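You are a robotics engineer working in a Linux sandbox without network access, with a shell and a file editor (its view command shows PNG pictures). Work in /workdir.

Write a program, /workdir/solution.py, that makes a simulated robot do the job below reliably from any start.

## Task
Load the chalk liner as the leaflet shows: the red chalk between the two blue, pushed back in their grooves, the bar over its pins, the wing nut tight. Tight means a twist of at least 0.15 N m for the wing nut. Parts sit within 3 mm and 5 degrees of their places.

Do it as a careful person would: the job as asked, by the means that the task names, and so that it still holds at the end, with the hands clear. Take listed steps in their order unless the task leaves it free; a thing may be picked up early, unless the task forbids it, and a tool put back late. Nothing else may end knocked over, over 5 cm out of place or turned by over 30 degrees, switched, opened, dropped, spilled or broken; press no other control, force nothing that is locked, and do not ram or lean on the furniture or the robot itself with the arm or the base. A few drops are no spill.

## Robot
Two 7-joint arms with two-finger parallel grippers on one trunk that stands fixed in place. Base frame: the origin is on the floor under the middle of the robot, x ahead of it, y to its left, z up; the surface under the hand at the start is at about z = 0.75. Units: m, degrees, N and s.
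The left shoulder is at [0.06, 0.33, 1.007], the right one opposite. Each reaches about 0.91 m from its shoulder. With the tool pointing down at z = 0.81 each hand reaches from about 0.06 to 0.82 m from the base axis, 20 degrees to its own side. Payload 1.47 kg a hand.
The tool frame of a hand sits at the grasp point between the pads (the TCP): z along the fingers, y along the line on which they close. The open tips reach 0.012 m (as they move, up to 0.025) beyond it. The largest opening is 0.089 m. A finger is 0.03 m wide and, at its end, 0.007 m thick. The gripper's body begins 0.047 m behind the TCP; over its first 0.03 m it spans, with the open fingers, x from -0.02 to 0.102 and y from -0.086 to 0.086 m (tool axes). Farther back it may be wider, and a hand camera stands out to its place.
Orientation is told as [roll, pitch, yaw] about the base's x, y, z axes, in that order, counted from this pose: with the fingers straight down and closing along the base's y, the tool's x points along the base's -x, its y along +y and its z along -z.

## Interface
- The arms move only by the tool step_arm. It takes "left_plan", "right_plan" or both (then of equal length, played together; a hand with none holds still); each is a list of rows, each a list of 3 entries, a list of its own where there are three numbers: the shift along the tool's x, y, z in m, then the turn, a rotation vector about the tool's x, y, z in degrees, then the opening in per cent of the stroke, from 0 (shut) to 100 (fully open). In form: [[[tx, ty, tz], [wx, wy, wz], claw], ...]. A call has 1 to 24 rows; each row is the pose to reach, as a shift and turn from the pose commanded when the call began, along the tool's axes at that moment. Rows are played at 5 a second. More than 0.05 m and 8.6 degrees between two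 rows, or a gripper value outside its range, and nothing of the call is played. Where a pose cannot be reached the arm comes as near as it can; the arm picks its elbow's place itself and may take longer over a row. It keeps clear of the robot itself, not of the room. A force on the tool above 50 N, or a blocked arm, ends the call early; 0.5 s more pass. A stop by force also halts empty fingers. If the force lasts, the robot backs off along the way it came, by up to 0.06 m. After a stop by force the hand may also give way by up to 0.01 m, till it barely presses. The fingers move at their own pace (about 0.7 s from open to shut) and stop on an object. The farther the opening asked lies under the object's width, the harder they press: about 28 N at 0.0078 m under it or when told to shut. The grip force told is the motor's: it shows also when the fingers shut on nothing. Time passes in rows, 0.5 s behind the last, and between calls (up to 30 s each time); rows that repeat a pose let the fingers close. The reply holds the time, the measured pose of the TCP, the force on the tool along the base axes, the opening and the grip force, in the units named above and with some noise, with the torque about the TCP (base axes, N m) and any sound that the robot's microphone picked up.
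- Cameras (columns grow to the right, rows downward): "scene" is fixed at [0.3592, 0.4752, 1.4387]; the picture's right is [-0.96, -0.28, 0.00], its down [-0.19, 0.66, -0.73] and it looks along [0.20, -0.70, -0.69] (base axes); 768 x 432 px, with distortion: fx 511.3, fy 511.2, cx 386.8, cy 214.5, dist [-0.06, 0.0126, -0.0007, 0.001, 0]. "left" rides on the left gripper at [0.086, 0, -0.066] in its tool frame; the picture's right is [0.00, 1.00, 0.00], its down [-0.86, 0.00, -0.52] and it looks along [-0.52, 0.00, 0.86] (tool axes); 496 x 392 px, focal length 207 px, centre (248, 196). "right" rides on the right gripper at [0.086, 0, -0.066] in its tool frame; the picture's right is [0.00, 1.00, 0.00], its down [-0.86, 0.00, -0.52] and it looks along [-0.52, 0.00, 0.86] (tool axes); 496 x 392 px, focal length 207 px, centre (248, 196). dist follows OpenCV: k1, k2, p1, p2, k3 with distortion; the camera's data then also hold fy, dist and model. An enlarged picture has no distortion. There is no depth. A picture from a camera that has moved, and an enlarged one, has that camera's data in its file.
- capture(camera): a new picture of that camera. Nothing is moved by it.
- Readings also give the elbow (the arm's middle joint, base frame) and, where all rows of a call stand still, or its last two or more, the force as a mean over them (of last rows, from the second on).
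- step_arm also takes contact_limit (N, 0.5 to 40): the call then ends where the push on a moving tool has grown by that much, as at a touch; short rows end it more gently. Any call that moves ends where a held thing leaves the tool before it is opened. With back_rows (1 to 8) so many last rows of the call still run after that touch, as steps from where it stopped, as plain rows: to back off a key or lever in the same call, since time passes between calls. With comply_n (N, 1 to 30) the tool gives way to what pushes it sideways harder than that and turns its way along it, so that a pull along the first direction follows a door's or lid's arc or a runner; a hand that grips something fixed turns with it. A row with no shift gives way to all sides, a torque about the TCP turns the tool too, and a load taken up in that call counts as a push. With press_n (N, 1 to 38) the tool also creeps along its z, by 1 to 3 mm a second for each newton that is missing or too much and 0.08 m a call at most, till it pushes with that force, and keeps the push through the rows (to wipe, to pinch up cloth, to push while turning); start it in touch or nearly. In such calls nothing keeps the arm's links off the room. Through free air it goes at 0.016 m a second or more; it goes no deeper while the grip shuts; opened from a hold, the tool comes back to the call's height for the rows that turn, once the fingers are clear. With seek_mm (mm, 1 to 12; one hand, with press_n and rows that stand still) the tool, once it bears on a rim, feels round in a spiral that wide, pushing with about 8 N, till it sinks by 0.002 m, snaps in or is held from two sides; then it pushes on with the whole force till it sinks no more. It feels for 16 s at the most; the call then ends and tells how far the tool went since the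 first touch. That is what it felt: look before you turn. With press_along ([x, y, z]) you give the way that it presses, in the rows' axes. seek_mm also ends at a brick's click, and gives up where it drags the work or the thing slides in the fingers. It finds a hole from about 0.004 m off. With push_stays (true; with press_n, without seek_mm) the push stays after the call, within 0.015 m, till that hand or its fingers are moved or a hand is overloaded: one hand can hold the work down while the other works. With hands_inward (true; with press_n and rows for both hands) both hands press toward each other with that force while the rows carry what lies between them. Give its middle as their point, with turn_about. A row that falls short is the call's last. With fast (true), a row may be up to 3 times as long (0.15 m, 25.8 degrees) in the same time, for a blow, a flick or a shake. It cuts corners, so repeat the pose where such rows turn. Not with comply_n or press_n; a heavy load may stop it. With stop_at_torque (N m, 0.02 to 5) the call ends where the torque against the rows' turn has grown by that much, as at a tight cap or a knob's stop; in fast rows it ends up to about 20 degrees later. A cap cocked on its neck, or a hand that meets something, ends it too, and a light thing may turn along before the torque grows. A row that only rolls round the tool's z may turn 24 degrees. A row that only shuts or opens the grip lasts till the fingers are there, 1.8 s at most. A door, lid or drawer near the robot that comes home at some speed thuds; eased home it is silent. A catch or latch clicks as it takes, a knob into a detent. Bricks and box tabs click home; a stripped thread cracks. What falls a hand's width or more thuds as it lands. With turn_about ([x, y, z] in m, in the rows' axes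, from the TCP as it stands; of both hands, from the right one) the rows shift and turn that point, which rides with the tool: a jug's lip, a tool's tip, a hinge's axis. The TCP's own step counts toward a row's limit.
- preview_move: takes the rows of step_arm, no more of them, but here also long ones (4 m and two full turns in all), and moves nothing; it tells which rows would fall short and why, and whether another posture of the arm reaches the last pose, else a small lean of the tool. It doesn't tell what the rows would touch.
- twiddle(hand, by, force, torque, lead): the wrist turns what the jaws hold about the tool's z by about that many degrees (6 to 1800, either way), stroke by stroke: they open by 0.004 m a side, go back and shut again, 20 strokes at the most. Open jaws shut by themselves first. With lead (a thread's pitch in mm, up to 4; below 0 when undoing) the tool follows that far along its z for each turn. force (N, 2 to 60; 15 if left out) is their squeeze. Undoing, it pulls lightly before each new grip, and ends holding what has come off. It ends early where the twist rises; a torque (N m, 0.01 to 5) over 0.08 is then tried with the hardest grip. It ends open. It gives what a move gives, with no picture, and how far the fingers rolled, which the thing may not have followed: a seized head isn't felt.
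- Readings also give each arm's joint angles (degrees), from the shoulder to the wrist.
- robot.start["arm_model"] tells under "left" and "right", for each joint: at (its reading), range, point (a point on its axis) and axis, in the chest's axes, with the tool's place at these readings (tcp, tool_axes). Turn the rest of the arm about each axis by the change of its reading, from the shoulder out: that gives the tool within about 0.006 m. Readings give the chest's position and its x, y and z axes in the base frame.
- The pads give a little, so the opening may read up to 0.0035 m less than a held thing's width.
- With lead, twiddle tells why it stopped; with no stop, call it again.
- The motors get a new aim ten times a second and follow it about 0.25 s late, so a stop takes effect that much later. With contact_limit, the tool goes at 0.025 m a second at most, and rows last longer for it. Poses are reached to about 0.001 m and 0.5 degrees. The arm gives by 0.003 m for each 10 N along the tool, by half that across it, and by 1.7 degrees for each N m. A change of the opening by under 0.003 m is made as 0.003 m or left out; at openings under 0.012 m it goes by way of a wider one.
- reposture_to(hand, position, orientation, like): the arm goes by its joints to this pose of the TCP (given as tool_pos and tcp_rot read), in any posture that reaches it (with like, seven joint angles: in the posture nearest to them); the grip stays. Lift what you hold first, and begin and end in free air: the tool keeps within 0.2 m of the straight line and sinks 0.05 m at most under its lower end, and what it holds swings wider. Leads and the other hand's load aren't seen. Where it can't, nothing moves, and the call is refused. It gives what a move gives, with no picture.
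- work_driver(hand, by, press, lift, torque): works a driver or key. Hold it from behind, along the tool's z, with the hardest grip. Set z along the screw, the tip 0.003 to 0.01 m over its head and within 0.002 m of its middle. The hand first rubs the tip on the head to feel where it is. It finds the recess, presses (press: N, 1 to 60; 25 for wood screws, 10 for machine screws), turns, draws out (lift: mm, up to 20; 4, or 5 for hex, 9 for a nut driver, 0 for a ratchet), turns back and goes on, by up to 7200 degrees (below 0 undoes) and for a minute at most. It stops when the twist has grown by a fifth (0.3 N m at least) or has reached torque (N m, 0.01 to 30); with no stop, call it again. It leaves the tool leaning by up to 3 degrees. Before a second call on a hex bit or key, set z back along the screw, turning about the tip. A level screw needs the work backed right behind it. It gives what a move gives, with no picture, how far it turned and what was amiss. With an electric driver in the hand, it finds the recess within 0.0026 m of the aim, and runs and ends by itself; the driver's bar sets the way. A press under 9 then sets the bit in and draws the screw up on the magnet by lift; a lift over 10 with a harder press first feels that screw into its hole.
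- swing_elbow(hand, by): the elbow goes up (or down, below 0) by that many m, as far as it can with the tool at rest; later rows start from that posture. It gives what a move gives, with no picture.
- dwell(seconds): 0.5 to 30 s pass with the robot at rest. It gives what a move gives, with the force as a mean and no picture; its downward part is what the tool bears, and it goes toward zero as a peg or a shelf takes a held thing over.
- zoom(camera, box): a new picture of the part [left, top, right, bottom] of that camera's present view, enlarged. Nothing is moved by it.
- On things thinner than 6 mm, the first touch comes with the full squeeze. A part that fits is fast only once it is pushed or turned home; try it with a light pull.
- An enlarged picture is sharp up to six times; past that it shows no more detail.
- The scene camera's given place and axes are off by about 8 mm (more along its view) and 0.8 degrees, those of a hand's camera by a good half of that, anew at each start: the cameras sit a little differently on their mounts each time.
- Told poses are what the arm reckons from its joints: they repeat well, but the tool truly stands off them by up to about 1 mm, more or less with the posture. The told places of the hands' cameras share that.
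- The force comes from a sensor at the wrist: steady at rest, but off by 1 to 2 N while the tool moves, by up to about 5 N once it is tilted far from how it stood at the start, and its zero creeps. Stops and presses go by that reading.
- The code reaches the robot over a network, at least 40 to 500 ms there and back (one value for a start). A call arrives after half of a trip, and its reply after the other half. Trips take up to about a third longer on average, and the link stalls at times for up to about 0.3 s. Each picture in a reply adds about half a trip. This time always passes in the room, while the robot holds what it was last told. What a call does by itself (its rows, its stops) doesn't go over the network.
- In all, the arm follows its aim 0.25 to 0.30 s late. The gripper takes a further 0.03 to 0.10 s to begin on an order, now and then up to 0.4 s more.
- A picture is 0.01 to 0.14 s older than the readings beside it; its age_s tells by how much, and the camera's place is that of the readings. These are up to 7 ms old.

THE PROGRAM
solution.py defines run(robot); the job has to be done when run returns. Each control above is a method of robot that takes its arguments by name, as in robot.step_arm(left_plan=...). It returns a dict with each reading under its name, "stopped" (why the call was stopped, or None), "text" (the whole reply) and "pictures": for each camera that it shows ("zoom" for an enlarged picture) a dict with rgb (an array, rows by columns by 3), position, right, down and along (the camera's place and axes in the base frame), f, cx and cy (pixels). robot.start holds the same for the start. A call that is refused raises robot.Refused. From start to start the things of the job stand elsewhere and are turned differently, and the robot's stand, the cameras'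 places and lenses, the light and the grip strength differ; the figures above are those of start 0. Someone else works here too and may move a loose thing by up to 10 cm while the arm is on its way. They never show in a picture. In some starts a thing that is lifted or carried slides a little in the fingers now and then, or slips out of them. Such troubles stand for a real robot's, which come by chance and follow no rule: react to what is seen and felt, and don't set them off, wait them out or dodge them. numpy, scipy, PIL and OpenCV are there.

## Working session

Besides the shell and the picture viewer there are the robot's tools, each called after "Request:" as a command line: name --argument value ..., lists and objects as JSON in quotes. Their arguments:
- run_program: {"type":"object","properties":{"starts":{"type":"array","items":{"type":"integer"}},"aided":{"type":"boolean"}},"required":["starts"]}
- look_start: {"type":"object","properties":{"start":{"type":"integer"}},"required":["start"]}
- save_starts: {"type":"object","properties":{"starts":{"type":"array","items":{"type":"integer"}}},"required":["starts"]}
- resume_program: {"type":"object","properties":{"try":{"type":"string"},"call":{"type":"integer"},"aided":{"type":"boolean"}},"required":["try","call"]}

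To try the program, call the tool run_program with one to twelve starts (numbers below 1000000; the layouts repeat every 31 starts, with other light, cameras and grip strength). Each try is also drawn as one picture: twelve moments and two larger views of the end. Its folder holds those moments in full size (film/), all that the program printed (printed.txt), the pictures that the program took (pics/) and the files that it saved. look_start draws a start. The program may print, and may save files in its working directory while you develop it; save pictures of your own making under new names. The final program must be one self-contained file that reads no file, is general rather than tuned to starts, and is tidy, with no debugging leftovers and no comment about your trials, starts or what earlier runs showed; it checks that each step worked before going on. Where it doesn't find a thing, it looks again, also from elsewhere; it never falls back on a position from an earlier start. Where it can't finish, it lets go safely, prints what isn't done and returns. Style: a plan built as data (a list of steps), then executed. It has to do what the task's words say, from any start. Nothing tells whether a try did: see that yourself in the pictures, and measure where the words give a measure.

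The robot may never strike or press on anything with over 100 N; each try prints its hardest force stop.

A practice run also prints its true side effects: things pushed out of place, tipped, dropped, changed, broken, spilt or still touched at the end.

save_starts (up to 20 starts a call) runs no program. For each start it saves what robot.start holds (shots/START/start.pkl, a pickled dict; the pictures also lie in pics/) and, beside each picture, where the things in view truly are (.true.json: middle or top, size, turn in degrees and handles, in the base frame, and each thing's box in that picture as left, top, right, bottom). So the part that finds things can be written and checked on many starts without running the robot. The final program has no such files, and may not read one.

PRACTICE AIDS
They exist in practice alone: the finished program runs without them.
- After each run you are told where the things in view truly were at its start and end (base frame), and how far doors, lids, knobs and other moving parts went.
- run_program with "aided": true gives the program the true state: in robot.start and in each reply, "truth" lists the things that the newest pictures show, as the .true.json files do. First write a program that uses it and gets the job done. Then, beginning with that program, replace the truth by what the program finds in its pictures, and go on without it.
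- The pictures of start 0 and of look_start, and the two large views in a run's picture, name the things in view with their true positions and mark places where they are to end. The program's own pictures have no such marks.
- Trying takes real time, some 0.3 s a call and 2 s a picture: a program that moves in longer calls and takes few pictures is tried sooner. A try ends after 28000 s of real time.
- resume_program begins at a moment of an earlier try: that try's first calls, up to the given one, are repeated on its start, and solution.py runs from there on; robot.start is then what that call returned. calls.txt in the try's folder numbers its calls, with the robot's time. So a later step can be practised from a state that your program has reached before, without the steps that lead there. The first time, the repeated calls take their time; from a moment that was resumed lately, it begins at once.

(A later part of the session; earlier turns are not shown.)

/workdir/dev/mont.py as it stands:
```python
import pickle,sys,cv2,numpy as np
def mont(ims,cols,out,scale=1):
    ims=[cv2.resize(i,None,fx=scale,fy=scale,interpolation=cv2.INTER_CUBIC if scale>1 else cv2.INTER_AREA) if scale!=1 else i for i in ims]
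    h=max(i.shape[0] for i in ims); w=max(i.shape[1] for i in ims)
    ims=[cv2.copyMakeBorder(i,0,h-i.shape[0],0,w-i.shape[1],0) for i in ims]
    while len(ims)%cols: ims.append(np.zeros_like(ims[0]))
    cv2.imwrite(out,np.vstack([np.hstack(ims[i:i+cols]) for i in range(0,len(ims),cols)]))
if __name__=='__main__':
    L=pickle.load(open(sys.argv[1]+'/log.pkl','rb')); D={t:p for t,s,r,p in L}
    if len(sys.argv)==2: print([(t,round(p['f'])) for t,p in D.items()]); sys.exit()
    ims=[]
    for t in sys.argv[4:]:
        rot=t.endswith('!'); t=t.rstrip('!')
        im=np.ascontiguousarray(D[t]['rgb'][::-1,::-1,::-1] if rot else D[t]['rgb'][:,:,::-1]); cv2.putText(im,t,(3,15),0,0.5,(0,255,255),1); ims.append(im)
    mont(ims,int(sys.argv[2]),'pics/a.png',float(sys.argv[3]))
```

Request:
run_program --starts '[64,65,66,67,68,69,70,71,72,73]'

```text
start 64: the program ran to its end; ended at 839 s after 524 calls; force stops 0; side effects: none; picture: runs/068_start64/film.png
truly, at the start (base frame, m): blue chalk middle [0.676, -0.235, 0.775], turned -90.0 degrees; red chalk middle [0.631, -0.235, 0.775], turned -90.0 degrees; blue chalk middle [0.721, -0.235, 0.775], turned -90.0 degrees; clamp bar middle [0.67, 0.17, 0.774], turned 180.0 degrees; wing nut middle [0.765, 0.17, 0.771], turned -90.0 degrees
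truly, at the end (base frame, m): blue chalk middle [0.657, -0.083, 0.778], turned 97.0 degrees; red chalk middle [0.691, -0.079, 0.778], turned 97.0 degrees; blue chalk middle [0.726, -0.074, 0.778], turned 97.0 degrees; clamp bar middle [0.686, -0.039, 0.787], turned -173.0 degrees; wing nut middle [0.685, -0.029, 0.8], turned 120.0 degrees; index card middle [0.76, 0.37, 0.751], turned -87.0 degrees
truly, parts that move: cleaning drawer slides from 0 (shut) to 270 (open) mm: 0 at the start, 0 to 0 on the way, 0 at the end; stationery drawer slides from 0 (shut) to 270 (open) mm: 0 at the start, 0 to 0 on the way, 0 at the end; white-clipped folder cover turns from 0 (shut) to 182 (open) degrees: -0 at the start, -0 to -0 on the way, -0 at the end; manila folder cover turns from 0 (shut) to 182 (open) degrees: -0 at the start, -0 to -0 on the way, -0 at the end; navy folder cover turns from 0 (shut) to 182 (open) degrees: -0 at the start, -0 to -0 on the way, -0 at the end
done: the board found
done: the left hand calibrated
done: the right hand calibrated
done: the holder found and clear
done: a blue chalk back in the far groove
done: the red chalk back in the middle groove
done: a blue chalk back in the near groove
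done: the bar over its pins
done: the chalks still right back
  setback: the wing nut is no longer where it was
done: the holder found and clear
done: a blue chalk back in the far groove
done: the red chalk back in the middle groove
done: a blue chalk back in the near groove
done: the bar over its pins
done: the chalks still right back
  setback: the wing nut does not come up
done: the holder found and clear
done: a blue chalk back in the far groove
done: the red chalk back in the middle groove
done: a blue chalk back in the near groove
done: the bar over its pins
done: the chalks still right back
done: the wing nut on its thread
done: the chalks not shaken out
done: the wing nut run down
done: the chalks right back before they are clamped
done: the wing nut tight
done: every part seen in its place
done: the hands clear

start 65: the program ran to its end; ended at 759 s after 437 calls; force stops 0; side effects: none; picture: runs/068_start65/film.png
truly, at the start (base frame, m): blue chalk middle [0.626, -0.185, 0.775], turned -90.0 degrees; red chalk middle [0.581, -0.185, 0.775], turned -90.0 degrees; blue chalk middle [0.671, -0.185, 0.775], turned -90.0 degrees; clamp bar middle [0.62, 0.22, 0.774], turned 180.0 degrees; wing nut middle [0.715, 0.22, 0.771], turned -90.0 degrees; liner holder middle [0.625, 0.042, 0.781], turned 180.0 degrees; liner parts board middle [0.645, 0.02, 0.764], turned -90.0 degrees; stationery drawer middle [0.414, 0.1, 0.637], slid to 0.0 (shut 0.0, open 0.27)
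truly, at the end (base frame, m): blue chalk middle [0.598, -0.044, 0.778], turned 95.0 degrees; red chalk middle [0.632, -0.041, 0.778], turned 95.0 degrees; blue chalk middle [0.667, -0.038, 0.778], turned 95.0 degrees; clamp bar middle [0.63, -0.001, 0.787], turned -175.0 degrees; wing nut middle [0.629, 0.008, 0.8], turned 48.0 degrees; index card middle [0.71, 0.42, 0.751], turned -87.0 degrees; manila folder cover middle [0.776, -0.471, 0.759], turned to -0.0 degrees (shut 0.0, open 182.0); navy folder cover middle [0.777, -0.498, 0.754], turned to -0.0 degrees (shut 0.0, open 182.0); white-clipped folder cover middle [0.789, -0.458, 0.766], turned to -0.0 degrees (shut 0.0, open 182.0); navy folder middle [0.782, -0.485, 0.752], turned -97.0 degrees; white-clipped folder middle [0.795, -0.445, 0.763], turned -98.0 degrees; rubber stamp middle [0.81, 0.43, 0.789], turned -85.0 degrees
truly, parts that move: stationery drawer slides from 0 (shut) to 270 (open) mm: 0 at the start, 0 to 0 on the way, 0 at the end; manila folder cover turns from 0 (shut) to 182 (open) degrees: -0 at the start, -0 to -0 on the way, -0 at the end; navy folder cover turns from 0 (shut) to 182 (open) degrees: -0 at the start, -0 to -0 on the way, -0 at the end; white-clipped folder cover turns from 0 (shut) to 182 (open) degrees: -0 at the start, -0 to -0 on the way, -0 at the end
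done: the board found
done: the left hand calibrated
done: the right hand calibrated
done: the holder found and clear
done: a blue chalk back in the far groove
done: the red chalk back in the middle groove
done: a blue chalk back in the near groove
done: the bar over its pins
done: the chalks still right back
done: the wing nut on its thread
done: the chalks not shaken out
done: the wing nut run down
done: the chalks right back before they are clamped
done: the wing nut tight
done: every part seen in its place
done: the hands clear

start 66: the program ran to its end; ended at 691 s after 565 calls; force stops 0; side effects: none; picture: runs/068_start66/film.png
truly, at the start (base frame, m): blue chalk middle [0.576, -0.135, 0.775], turned -90.0 degrees; red chalk middle [0.531, -0.135, 0.775], turned -90.0 degrees; blue chalk middle [0.621, -0.135, 0.775], turned -90.0 degrees; clamp bar middle [0.57, 0.27, 0.774], turned 180.0 degrees; wing nut middle [0.681, 0.263, 0.768], turned -81.0 degrees; liner holder middle [0.575, 0.092, 0.781], turned 180.0 degrees; liner parts board middle [0.595, 0.07, 0.764], turned -90.0 degrees
truly, at the end (base frame, m): blue chalk middle [0.547, 0.013, 0.778], turned -88.0 degrees; red chalk middle [0.582, 0.014, 0.778], turned -88.0 degrees; blue chalk middle [0.616, 0.015, 0.778], turned 91.0 degrees; clamp bar middle [0.581, 0.053, 0.787], turned -178.0 degrees; wing nut middle [0.58, 0.063, 0.8], turned 49.0 degrees; navy folder cover middle [0.727, -0.448, 0.754], turned to -0.0 degrees (shut 0.0, open 182.0); manila folder cover middle [0.726, -0.42, 0.759], turned to -0.0 degrees (shut 0.0, open 182.0); white-clipped folder cover middle [0.739, -0.408, 0.766], turned to -0.0 degrees (shut 0.0, open 182.0);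 navy folder middle [0.732, -0.435, 0.752], turned -97.0 degrees; white-clipped folder middle [0.745, -0.395, 0.763], turned -98.0 degrees; cleaning drawer middle [0.363, -0.65, 0.637], slid to 0.0 (shut 0.0, open 0.27)
truly, parts that move: navy folder cover turns from 0 (shut) to 182 (open) degrees: -0 at the start, -0 to -0 on the way, -0 at the end; manila folder cover turns from 0 (shut) to 182 (open) degrees: -0 at the start, -0 to -0 on the way, -0 at the end; white-clipped folder cover turns from 0 (shut) to 182 (open) degrees: -0 at the start, -0 to -0 on the way, -0 at the end; stationery drawer slides from 0 (shut) to 270 (open) mm: 0 at the start, 0 to 0 on the way, 0 at the end; cleaning drawer slides from 0 (shut) to 270 (open) mm: 0 at the start, 0 to 0 on the way, 0 at the end
done: the board found
done: the left hand calibrated
done: the right hand calibrated
done: the holder found and clear
done: a blue chalk back in the far groove
  setback: the right hand was stopped: stopped in row 12 (right hand): the held thing left the tool; the commanded pose is now the measured one
done: the holder found and clear
done: a blue chalk back in the far groove
  setback: the right hand was stopped: stopped in row 5 (right hand): the held thing left the tool; the commanded pose is now the measured one
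done: the holder found and clear
done: a blue chalk back in the far groove
done: the red chalk back in the middle groove
done: a blue chalk back in the near groove
  setback: the left hand was stopped: stopped in row 1 (left hand): the held thing left the tool; the commanded pose is now the measured one
done: the holder found and clear
done: a blue chalk back in the far groove
done: the red chalk back in the middle groove
done: a blue chalk back in the near groove
done: the bar over its pins
done: the chalks still right back
done: the wing nut on its thread
done: the chalks not shaken out
done: the wing nut run down
done: the chalks right back before they are clamped
done: the wing nut tight
done: every part seen in its place
done: the hands clear

start 67: the program ran to its end; ended at 382 s after 127 calls; force stops 0; side effects: none; picture: runs/068_start67/film.png
truly, at the start (base frame, m): blue chalk middle [0.676, -0.335, 0.775], turned -90.0 degrees; red chalk middle [0.631, -0.335, 0.775], turned -90.0 degrees; blue chalk middle [0.721, -0.335, 0.775], turned -90.0 degrees; clamp bar middle [0.67, 0.07, 0.774], turned 180.0 degrees; wing nut middle [0.765, 0.07, 0.771], turned -90.0 degrees
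truly, at the end (base frame, m): blue chalk middle [0.676, -0.335, 0.775], turned -90.0 degrees; red chalk middle [0.631, -0.335, 0.775], turned -90.0 degrees; blue chalk middle [0.79, -0.313, 0.767], turned -90.0 degrees; clamp bar middle [0.67, 0.07, 0.774], turned -180.0 degrees; wing nut middle [0.765, 0.07, 0.771], turned -90.0 degrees
truly, parts that move: stationery drawer slides from 0 (shut) to 270 (open) mm: 0 at the start, 0 to 0 on the way, 0 at the end; white-clipped folder cover turns from 0 (shut) to 182 (open) degrees: -0 at the start, -0 to -0 on the way, -0 at the end; manila folder cover turns from 0 (shut) to 182 (open) degrees: -0 at the start, -0 to -0 on the way, -0 at the end; navy folder cover turns from 0 (shut) to 182 (open) degrees: -0 at the start, -0 to -0 on the way, -0 at the end
done: the board found
done: the left hand calibrated
done: the right hand calibrated
done: the holder found and clear
  setback: the right hand was stopped: stopped in row 1 (right hand): the held thing left the tool; the commanded pose is now the measured one
done: the holder found and clear
  setback: the right hand was stopped: stopped in row 6 (right hand): the held thing left the tool; the commanded pose is now the measured one
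done: the holder found and clear
  setback: the blue chalk lies where no hand can take it
done: the holder found and clear
  setback: the blue chalk lies where no hand can take it
done: the holder found and clear
  setback: the blue chalk lies where no hand can take it
done: the holder found and clear
  setback: the blue chalk lies where no hand can take it
done: the holder found and clear
  setback: the blue chalk lies where no hand can take it
done: the holder found and clear
  setback: the blue chalk lies where no hand can take it
done: the holder found and clear
  setback: the blue chalk lies where no hand can take it
NOT DONE: a blue chalk back in the far groove; the red chalk back in the middle groove; a blue chalk back in the near groove; the bar over its pins; the chalks still right back; the wing nut on its thread; the chalks not shaken out; the wing nut run down; the chalks right back before they are clamped; the wing nut tight; every part seen in its place; the hands clear

start 68: the program ran to its end; ended at 654 s after 491 calls; force stops 0; side effects: none; picture: runs/068_start68/film.png
truly, at the start (base frame, m): blue chalk middle [0.576, -0.235, 0.775], turned -90.0 degrees; red chalk middle [0.531, -0.235, 0.775], turned -90.0 degrees; blue chalk middle [0.621, -0.235, 0.775], turned -90.0 degrees; clamp bar middle [0.57, 0.17, 0.774], turned -180.0 degrees; wing nut middle [0.681, 0.172, 0.768], turned -56.0 degrees; liner holder middle [0.575, -0.008, 0.781], turned -180.0 degrees; liner parts board middle [0.595, -0.03, 0.764], turned -90.0 degrees; index card middle [0.66, 0.37, 0.751], turned -87.0 degrees; stationery drawer middle [0.364, 0.05, 0.637], slid to 0.0 (shut 0.0, open 0.27); white-clipped folder middle [0.746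, -0.495, 0.763], turned -98.0 degrees; white-clipped folder cover middle [0.739, -0.507, 0.766], turned to -0.0 degrees (shut 0.0, open 182.0); manila folder cover middle [0.726, -0.52, 0.759], turned to -0.0 degrees (shut 0.0, open 182.0); navy folder middle [0.732, -0.535, 0.752], turned -97.0 degrees; navy folder cover middle [0.727, -0.548, 0.754], turned to -0.0 degrees (shut 0.0, open 182.0)
truly, at the end (base frame, m): blue chalk middle [0.552, -0.083, 0.778], turned 100.0 degrees; red chalk middle [0.587, -0.078, 0.778], turned 100.0 degrees; blue chalk middle [0.621, -0.072, 0.778], turned 100.0 degrees; clamp bar middle [0.58, -0.038, 0.787], turned -170.0 degrees; wing nut middle [0.579, -0.029, 0.8], turned 47.0 degrees; index card middle [0.66, 0.37, 0.751], turned -87.0 degrees; manila folder cover middle [0.726, -0.52, 0.759], turned to -0.0 degrees (shut 0.0, open 182.0); white-clipped folder cover middle [0.739, -0.507, 0.766], turned to -0.0 degrees (shut 0.0, open 182.0); navy folder cover middle [0.727, -0.548, 0.754], turned to -0.0 degrees (shut 0.0, open 182.0); navy folder middle [0.732, -0.535, 0.752], turned -97.0 degrees; white-clipped folder middle [0.746, -0.495, 0.763], turned -98.0 degrees
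truly, parts that move: stationery drawer slides from 0 (shut) to 270 (open) mm: 0 at the start, 0 to 0 on the way, 0 at the end; white-clipped folder cover turns from 0 (shut) to 182 (open) degrees: -0 at the start, -0 to -0 on the way, -0 at the end; manila folder cover turns from 0 (shut) to 182 (open) degrees: -0 at the start, -0 to -0 on the way, -0 at the end; navy folder cover turns from 0 (shut) to 182 (open) degrees: -0 at the start, -0 to -0 on the way, -0 at the end
done: the board found
done: the left hand calibrated
done: the right hand calibrated
done: the holder found and clear
done: a blue chalk back in the far groove
done: the red chalk back in the middle groove
done: a blue chalk back in the near groove
done: the bar over its pins
done: the chalks still right back
done: the wing nut on its thread
done: the chalks not shaken out
done: the wing nut run down
done: the chalks right back before they are clamped
  setback: the holder is no longer where it was
done: the holder found and clear
done: a blue chalk back in the far groove
done: the red chalk back in the middle groove
done: a blue chalk back in the near groove
done: the bar over its pins
done: the chalks still right back
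done: the wing nut on its thread
done: the chalks not shaken out
done: the wing nut run down
done: the chalks right back before they are clamped
done: the wing nut tight
done: every part seen in its place
done: the hands clear

start 69: the program ran to its end; ended at 809 s after 476 calls; force stops 0; side effects: none; picture: runs/068_start69/film.png
truly, at the start (base frame, m): blue chalk middle [0.576, -0.235, 0.775], turned -90.0 degrees; red chalk middle [0.531, -0.235, 0.775], turned -90.0 degrees; blue chalk middle [0.621, -0.235, 0.775], turned -90.0 degrees; clamp bar middle [0.57, 0.17, 0.774], turned 180.0 degrees; wing nut middle [0.665, 0.17, 0.771], turned -90.0 degrees; liner holder middle [0.575, -0.008, 0.781], turned 180.0 degrees; liner parts board middle [0.595, -0.03, 0.764], turned -90.0 degrees
truly, at the end (base frame, m): blue chalk middle [0.548, -0.094, 0.778], turned 93.0 degrees; red chalk middle [0.583, -0.093, 0.778], turned 93.0 degrees; blue chalk middle [0.618, -0.091, 0.778], turned 93.0 degrees; clamp bar middle [0.581, -0.053, 0.787], turned -177.0 degrees; wing nut middle [0.581, -0.044, 0.8], turned 36.0 degrees; manila folder cover middle [0.726, -0.52, 0.759], turned to -0.0 degrees (shut 0.0, open 182.0); white-clipped folder cover middle [0.739, -0.508, 0.766], turned to -0.0 degrees (shut 0.0, open 182.0); navy folder cover middle [0.727, -0.548, 0.754], turned to -0.0 degrees (shut 0.0, open 182.0); navy folder middle [0.732, -0.535, 0.752], turned -97.0 degrees; white-clipped folder middle [0.745, -0.495, 0.763], turned -98.0 degrees
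truly, parts that move: manila folder cover turns from 0 (shut) to 182 (open) degrees: -0 at the start, -0 to -0 on the way, -0 at the end; white-clipped folder cover turns from 0 (shut) to 182 (open) degrees: -0 at the start, -0 to -0 on the way, -0 at the end; navy folder cover turns from 0 (shut) to 182 (open) degrees: -0 at the start, -0 to -0 on the way, -0 at the end; stationery drawer slides from 0 (shut) to 270 (open) mm: 0 at the start, 0 to 0 on the way, 0 at the end
done: the board found
done: the left hand calibrated
done: the right hand calibrated
done: the holder found and clear
done: a blue chalk back in the far groove
done: the red chalk back in the middle groove
done: a blue chalk back in the near groove
done: the bar over its pins
done: the chalks still right back
  setback: the wing nut is no longer where it was
done: the holder found and clear
done: a blue chalk back in the far groove
done: the red chalk back in the middle groove
done: a blue chalk back in the near groove
done: the bar over its pins
done: the chalks still right back
done: the wing nut on its thread
done: the chalks not shaken out
done: the wing nut run down
done: the chalks right back before they are clamped
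done: the wing nut tight
done: every part seen in its place
done: the hands clear

start 70: the program ran to its end; ended at 602 s after 444 calls; force stops 0; side effects: none; picture: runs/068_start70/film.png
truly, at the start (base frame, m): blue chalk middle [0.626, -0.335, 0.775], turned -90.0 degrees; red chalk middle [0.581, -0.335, 0.775], turned -90.0 degrees; blue chalk middle [0.671, -0.335, 0.775], turned -90.0 degrees; clamp bar middle [0.62, 0.07, 0.774], turned 180.0 degrees; wing nut middle [0.715, 0.07, 0.771], turned -90.0 degrees; liner holder middle [0.625, -0.108, 0.781], turned 180.0 degrees; liner parts board middle [0.645, -0.13, 0.764], turned -90.0 degrees; index card middle [0.71, 0.27, 0.751], turned -87.0 degrees; stationery drawer middle [0.414, -0.05, 0.637], slid to 0.0 (shut 0.0, open 0.27)
truly, at the end (base frame, m): blue chalk middle [0.611, -0.183, 0.778], turned 98.0 degrees; red chalk middle [0.645, -0.178, 0.778], turned 98.0 degrees; clamp bar middle [0.64, -0.138, 0.787], turned -171.0 degrees; wing nut middle [0.638, -0.129, 0.8], turned 129.0 degrees; manila folder cover middle [0.776, -0.621, 0.759], turned to -0.0 degrees (shut 0.0, open 182.0); white-clipped folder cover middle [0.789, -0.608, 0.766], turned to -0.0 degrees (shut 0.0, open 182.0); index card middle [0.71, 0.27, 0.751], turned -87.0 degrees; white-clipped folder middle [0.795, -0.595, 0.763], turned -98.0 degrees; navy folder middle [0.782, -0.635, 0.752], turned -97.0 degrees; navy folder cover middle [0.777, -0.648, 0.754], turned to -0.0 degrees (shut 0.0, open 182.0)
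truly, parts that move: stationery drawer slides from 0 (shut) to 270 (open) mm: 0 at the start, 0 to 0 on the way, 0 at the end; manila folder cover turns from 0 (shut) to 182 (open) degrees: -0 at the start, -0 to -0 on the way, -0 at the end; white-clipped folder cover turns from 0 (shut) to 182 (open) degrees: -0 at the start, -0 to -0 on the way, -0 at the end; navy folder cover turns from 0 (shut) to 182 (open) degrees: -0 at the start, -0 to -0 on the way, -0 at the end
done: the board found
done: the left hand calibrated
done: the right hand calibrated
done: the holder found and clear
done: a blue chalk back in the far groove
done: the red chalk back in the middle groove
done: a blue chalk back in the near groove
done: the bar over its pins
done: the chalks still right back
done: the wing nut on its thread
done: the chalks not shaken out
done: the wing nut run down
done: the chalks right back before they are clamped
done: the wing nut tight
done: every part seen in its place
done: the hands clear

start 71: the program ran to its end; ended at 713 s after 507 calls; force stops 0; side effects: none; picture: runs/068_start71/film.png
truly, at the start (base frame, m): blue chalk middle [0.576, -0.285, 0.775], turned -90.0 degrees; red chalk middle [0.531, -0.285, 0.775], turned -90.0 degrees; blue chalk middle [0.621, -0.285, 0.775], turned -90.0 degrees; clamp bar middle [0.57, 0.12, 0.774], turned 180.0 degrees; wing nut middle [0.683, 0.137, 0.768], turned -136.0 degrees; liner holder middle [0.575, -0.058, 0.781], turned 180.0 degrees; liner parts board middle [0.595, -0.08, 0.764], turned -90.0 degrees; white-clipped folder middle [0.745, -0.545, 0.763], turned -98.0 degrees; white-clipped folder cover middle [0.739, -0.558, 0.766], turned to -0.0 degrees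 (shut 0.0, open 182.0); manila folder cover middle [0.726, -0.57, 0.759], turned to -0.0 degrees (shut 0.0, open 182.0)
truly, at the end (base frame, m): blue chalk middle [0.55, -0.149, 0.778], turned 91.0 degrees; red chalk middle [0.585, -0.148, 0.778], turned 92.0 degrees; blue chalk middle [0.62, -0.147, 0.778], turned 91.0 degrees; clamp bar middle [0.584, -0.108, 0.787], turned -179.0 degrees; wing nut middle [0.584, -0.098, 0.8], turned -147.0 degrees; manila folder cover middle [0.726, -0.57, 0.759], turned to -0.0 degrees (shut 0.0, open 182.0); index card middle [0.66, 0.32, 0.751], turned -87.0 degrees; white-clipped folder cover middle [0.739, -0.558, 0.766], turned to -0.0 degrees (shut 0.0, open 182.0); white-clipped folder middle [0.745, -0.545, 0.763], turned -98.0 degrees; navy folder cover middle [0.727, -0.598, 0.754], turned to -0.0 degrees (shut 0.0, open 182.0); navy folder middle [0.732, -0.585, 0.752], turned -97.0 degrees; rubber stamp middle [0.76, 0.33, 0.789], turned -85.0 degrees
truly, parts that move: white-clipped folder cover turns from 0 (shut) to 182 (open) degrees: -0 at the start, -0 to -0 on the way, -0 at the end; manila folder cover turns from 0 (shut) to 182 (open) degrees: -0 at the start, -0 to -0 on the way, -0 at the end; navy folder cover turns from 0 (shut) to 182 (open) degrees: -0 at the start, -0 to -0 on the way, -0 at the end; stationery drawer slides from 0 (shut) to 270 (open) mm: 0 at the start, 0 to 0 on the way, 0 at the end
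done: the board found
done: the left hand calibrated
done: the right hand calibrated
done: the holder found and clear
done: a blue chalk back in the far groove
done: the red chalk back in the middle groove
done: a blue chalk back in the near groove
done: the bar over its pins
done: the chalks still right back
done: the wing nut on its thread
done: the chalks not shaken out
done: the wing nut run down
done: the chalks right back before they are clamped
done: the wing nut tight
done: every part seen in its place
done: the hands clear

start 72: the program ran to its end; ended at 767 s after 454 calls; force stops 0; side effects: none; picture: runs/068_start72/film.png
truly, at the start (base frame, m): blue chalk middle [0.626, -0.285, 0.775], turned -90.0 degrees; red chalk middle [0.581, -0.285, 0.775], turned -90.0 degrees; blue chalk middle [0.671, -0.285, 0.775], turned -90.0 degrees; clamp bar middle [0.62, 0.12, 0.774], turned 180.0 degrees; wing nut middle [0.715, 0.12, 0.771], turned -90.0 degrees; liner holder middle [0.625, -0.058, 0.781], turned 180.0 degrees; liner parts board middle [0.645, -0.08, 0.764], turned -90.0 degrees; stationery drawer middle [0.414, 0.0, 0.637], slid to 0.0 (shut 0.0, open 0.27); index card middle [0.71, 0.32, 0.751], turned -87.0 degrees
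truly, at the end (base frame, m): blue chalk middle [0.608, -0.145, 0.778], turned 105.0 degrees; red chalk middle [0.642, -0.136, 0.778], turned -75.0 degrees; blue chalk middle [0.676, -0.126, 0.778], turned 105.0 degrees; clamp bar middle [0.632, -0.098, 0.787], turned -164.0 degrees; wing nut middle [0.629, -0.088, 0.8], turned 39.0 degrees; manila folder cover middle [0.776, -0.571, 0.759], turned to -0.0 degrees (shut 0.0, open 182.0); white-clipped folder cover middle [0.789, -0.558, 0.766], turned to -0.0 degrees (shut 0.0, open 182.0); navy folder cover middle [0.777, -0.598, 0.754], turned to -0.0 degrees (shut 0.0, open 182.0); navy folder middle [0.782, -0.585, 0.752], turned -97.0 degrees; white-clipped folder middle [0.795, -0.545, 0.763], turned -98.0 degrees
truly, parts that move: stationery drawer slides from 0 (shut) to 270 (open) mm: 0 at the start, 0 to 0 on the way, 0 at the end; manila folder cover turns from 0 (shut) to 182 (open) degrees: -0 at the start, -0 to -0 on the way, -0 at the end; white-clipped folder cover turns from 0 (shut) to 182 (open) degrees: -0 at the start, -0 to -0 on the way, -0 at the end; navy folder cover turns from 0 (shut) to 182 (open) degrees: -0 at the start, -0 to -0 on the way, -0 at the end
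done: the board found
done: the left hand calibrated
done: the right hand calibrated
done: the holder found and clear
done: a blue chalk back in the far groove
  setback: the right hand was stopped: stopped in row 1 (right hand): the held thing left the tool; the commanded pose is now the measured one
done: the holder found and clear
done: a blue chalk back in the far groove
done: the red chalk back in the middle groove
done: a blue chalk back in the near groove
done: the bar over its pins
done: the chalks still right back
done: the wing nut on its thread
done: the chalks not shaken out
done: the wing nut run down
done: the chalks right back before they are clamped
done: the wing nut tight
done: every part seen in its place
done: the hands clear

start 73: the program ran to its end; ended at 817 s after 629 calls; force stops 0; side effects: none; picture: runs/068_start73/film.png
truly, at the start (base frame, m): blue chalk middle [0.676, -0.335, 0.775], turned -90.0 degrees; red chalk middle [0.631, -0.335, 0.775], turned -90.0 degrees; blue chalk middle [0.721, -0.335, 0.775], turned -90.0 degrees; clamp bar middle [0.67, 0.07, 0.774], turned 180.0 degrees; wing nut middle [0.765, 0.07, 0.771], turned -90.0 degrees; liner holder middle [0.675, -0.108, 0.781], turned 180.0 degrees
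truly, at the end (base frame, m): blue chalk middle [0.71, -0.186, 0.778], turned 90.0 degrees; red chalk middle [0.675, -0.186, 0.778], turned 90.0 degrees; blue chalk middle [0.641, -0.186, 0.778], turned 90.0 degrees; clamp bar middle [0.675, -0.147, 0.787], turned 180.0 degrees; wing nut middle [0.789, 0.068, 0.768], turned -90.0 degrees
truly, parts that move: stationery drawer slides from 0 (shut) to 270 (open) mm: 0 at the start, 0 to 0 on the way, 0 at the end; white-clipped folder cover turns from 0 (shut) to 182 (open) degrees: -0 at the start, -0 to -0 on the way, -0 at the end; manila folder cover turns from 0 (shut) to 182 (open) degrees: -0 at the start, -0 to -0 on the way, -0 at the end; navy folder cover turns from 0 (shut) to 182 (open) degrees: -0 at the start, -0 to -0 on the way, -0 at the end
tback: the wing nut lies where no hand can take it
done: the holder found and clear
done: a blue chalk back in the far groove
done: the red chalk back in the middle groove
done: a blue chalk back in the near groove
done: the bar over its pins
done: the chalks still right back
  setback: the wing nut lies where no hand can take it
done: the holder found and clear
done: a blue chalk back in the far groove
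done: the red chalk back in the middle groove
done: a blue chalk back in the near groove
done: the bar over its pins
done: the chalks still right back
  setback: the wing nut lies where no hand can take it
done: the holder found and clear
done: a blue chalk back in the far groove
done: the red chalk back in the middle groove
done: a blue chalk back in the near groove
done: the bar over its pins
done: the chalks still right back
  setback: the wing nut lies where no hand can take it
done: the holder found and clear
done: a blue chalk back in the far groove
done: the red chalk back in the middle groove
done: a blue chalk back in the near groove
done: the bar over its pins
done: the chalks still right back
  setback: the wing nut lies where no hand can take it
done: the holder found and clear
done: a blue chalk back in the far groove
done: the red chalk back in the middle groove
done: a blue chalk back in the near groove
done: the bar over its pins
done: the chalks still right back
  setback: the wing nut lies where no hand can take it
done: the holder found and clear
done: a blue chalk back in the far groove
done: the red chalk back in the middle groove
done: a blue chalk back in the near groove
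done: the bar over its pins
done: the chalks still right back
  setback: the wing nut lies where no hand can take it
done: the holder found and clear
done: a blue chalk back in the far groove
done: the red chalk back in the middle groove
done: a blue chalk back in the near groove
done: the bar over its pins
done: the chalks still right back
  setback: the wing nut lies where no hand can take it
done: the holder found and clear
done: a blue chalk back in the far groove
done: the red chalk back in the middle groove
done: a blue chalk back in the near groove
done: the bar over its pins
done: the chalks still right back
  setback: the wing nut lies where no hand can take it
NOT DONE: the wing nut on its thread; the chalks not shaken out; the wing nut run down; the chalks right back before they are clamped; the wing nut tight; every part seen in its place; the hands clear
```

```bash
cd /workdir; grep -n "setback" runs/068_start73/printed.txt | head -5; ls runs/068_start73/pics/*.png | tail -3; ls runs/068_start67/pics/*.png | tail -4; python3 - <<'EOF'
import sys,glob,cv2; sys.path.insert(0,'dev')
from mont import mont
a=sorted(glob.glob('runs/068_start67/pics/*.png'))[-2:]; b=sorted(glob.glob('runs/068_start73/pics/*.png'))[-1:]
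mont([cv2.imread(f) for f in a+b],3,'pics/a.png')
EOF
tail -n 100 runs/068_start67/calls.txt | head -60 | tr '\n' ';'
```

```text
10:  setback: the left hand was stopped: stopped in row 1 (left hand): the held thing left the tool; the commanded pose is now the measured one
17:  setback: the wing nut lies where no hand can take it
24:  setback: the wing nut lies where no hand can take it
31:  setback: the wing nut lies where no hand can take it
38:  setback: the wing nut lies where no hand can take it
runs/068_start73/pics/665_zoom.png
runs/068_start73/pics/667_zoom.png
runs/068_start73/pics/672_zoom.png
runs/068_start67/pics/144_zoom.png
runs/068_start67/pics/146_zoom.png
runs/068_start67/pics/149_zoom.png
runs/068_start67/pics/151_zoom.png
28 61.2 s step_arm;29 92.5 s step_arm;30 93.8 s step_arm;31 98.6 s step_arm;32 102.5 s step_arm;33 104.6 s step_arm;34 105.0 s capture;35 107.1 s step_arm;36 108.4 s step_arm;37 108.8 s capture;38 110.8 s step_arm;39 112.1 s step_arm;40 112.5 s capture;41 114.6 s step_arm;42 116.0 s step_arm;43 116.4 s capture;44 118.6 s step_arm;45 120.7 s step_arm;46 121.0 s capture;47 122.9 s step_arm;48 124.2 s step_arm;49 124.6 s capture;50 127.1 s step_arm;51 128.2 s step_arm;52 131.5 s step_arm;53 132.9 s step_arm;54 134.8 s step_arm;55 136.6 s step_arm;56 137.0 s zoom;57 139.5 s step_arm;58 139.9 s zoom;59 142.2 s step_arm;60 143.3 s step_arm;61 143.7 s zoom;62 146.1 s step_arm;63 147.1 s step_arm;64 149.0 s step_arm;65 149.4 s zoom;66 151.9 s step_arm;67 153.6 s step_arm;68 154.0 s zoom;69 155.8 s step_arm;70 156.9 s step_arm;71 159.3 s step_arm;72 160.6 s step_arm;73 161.1 s zoom;74 164.2 s step_arm;75 164.7 s zoom;76 167.1 s step_arm;77 167.5 s zoom;78 170.6 s step_arm;79 171.7 s step_arm;80 172.1 s zoom;81 174.5 s step_arm;82 175.6 s step_arm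;83 176.7 s step_arm;84 178.8 s step_arm;85 179.3 s zoom;86 180.8 s step_arm;87 182.6 s step_arm;
```

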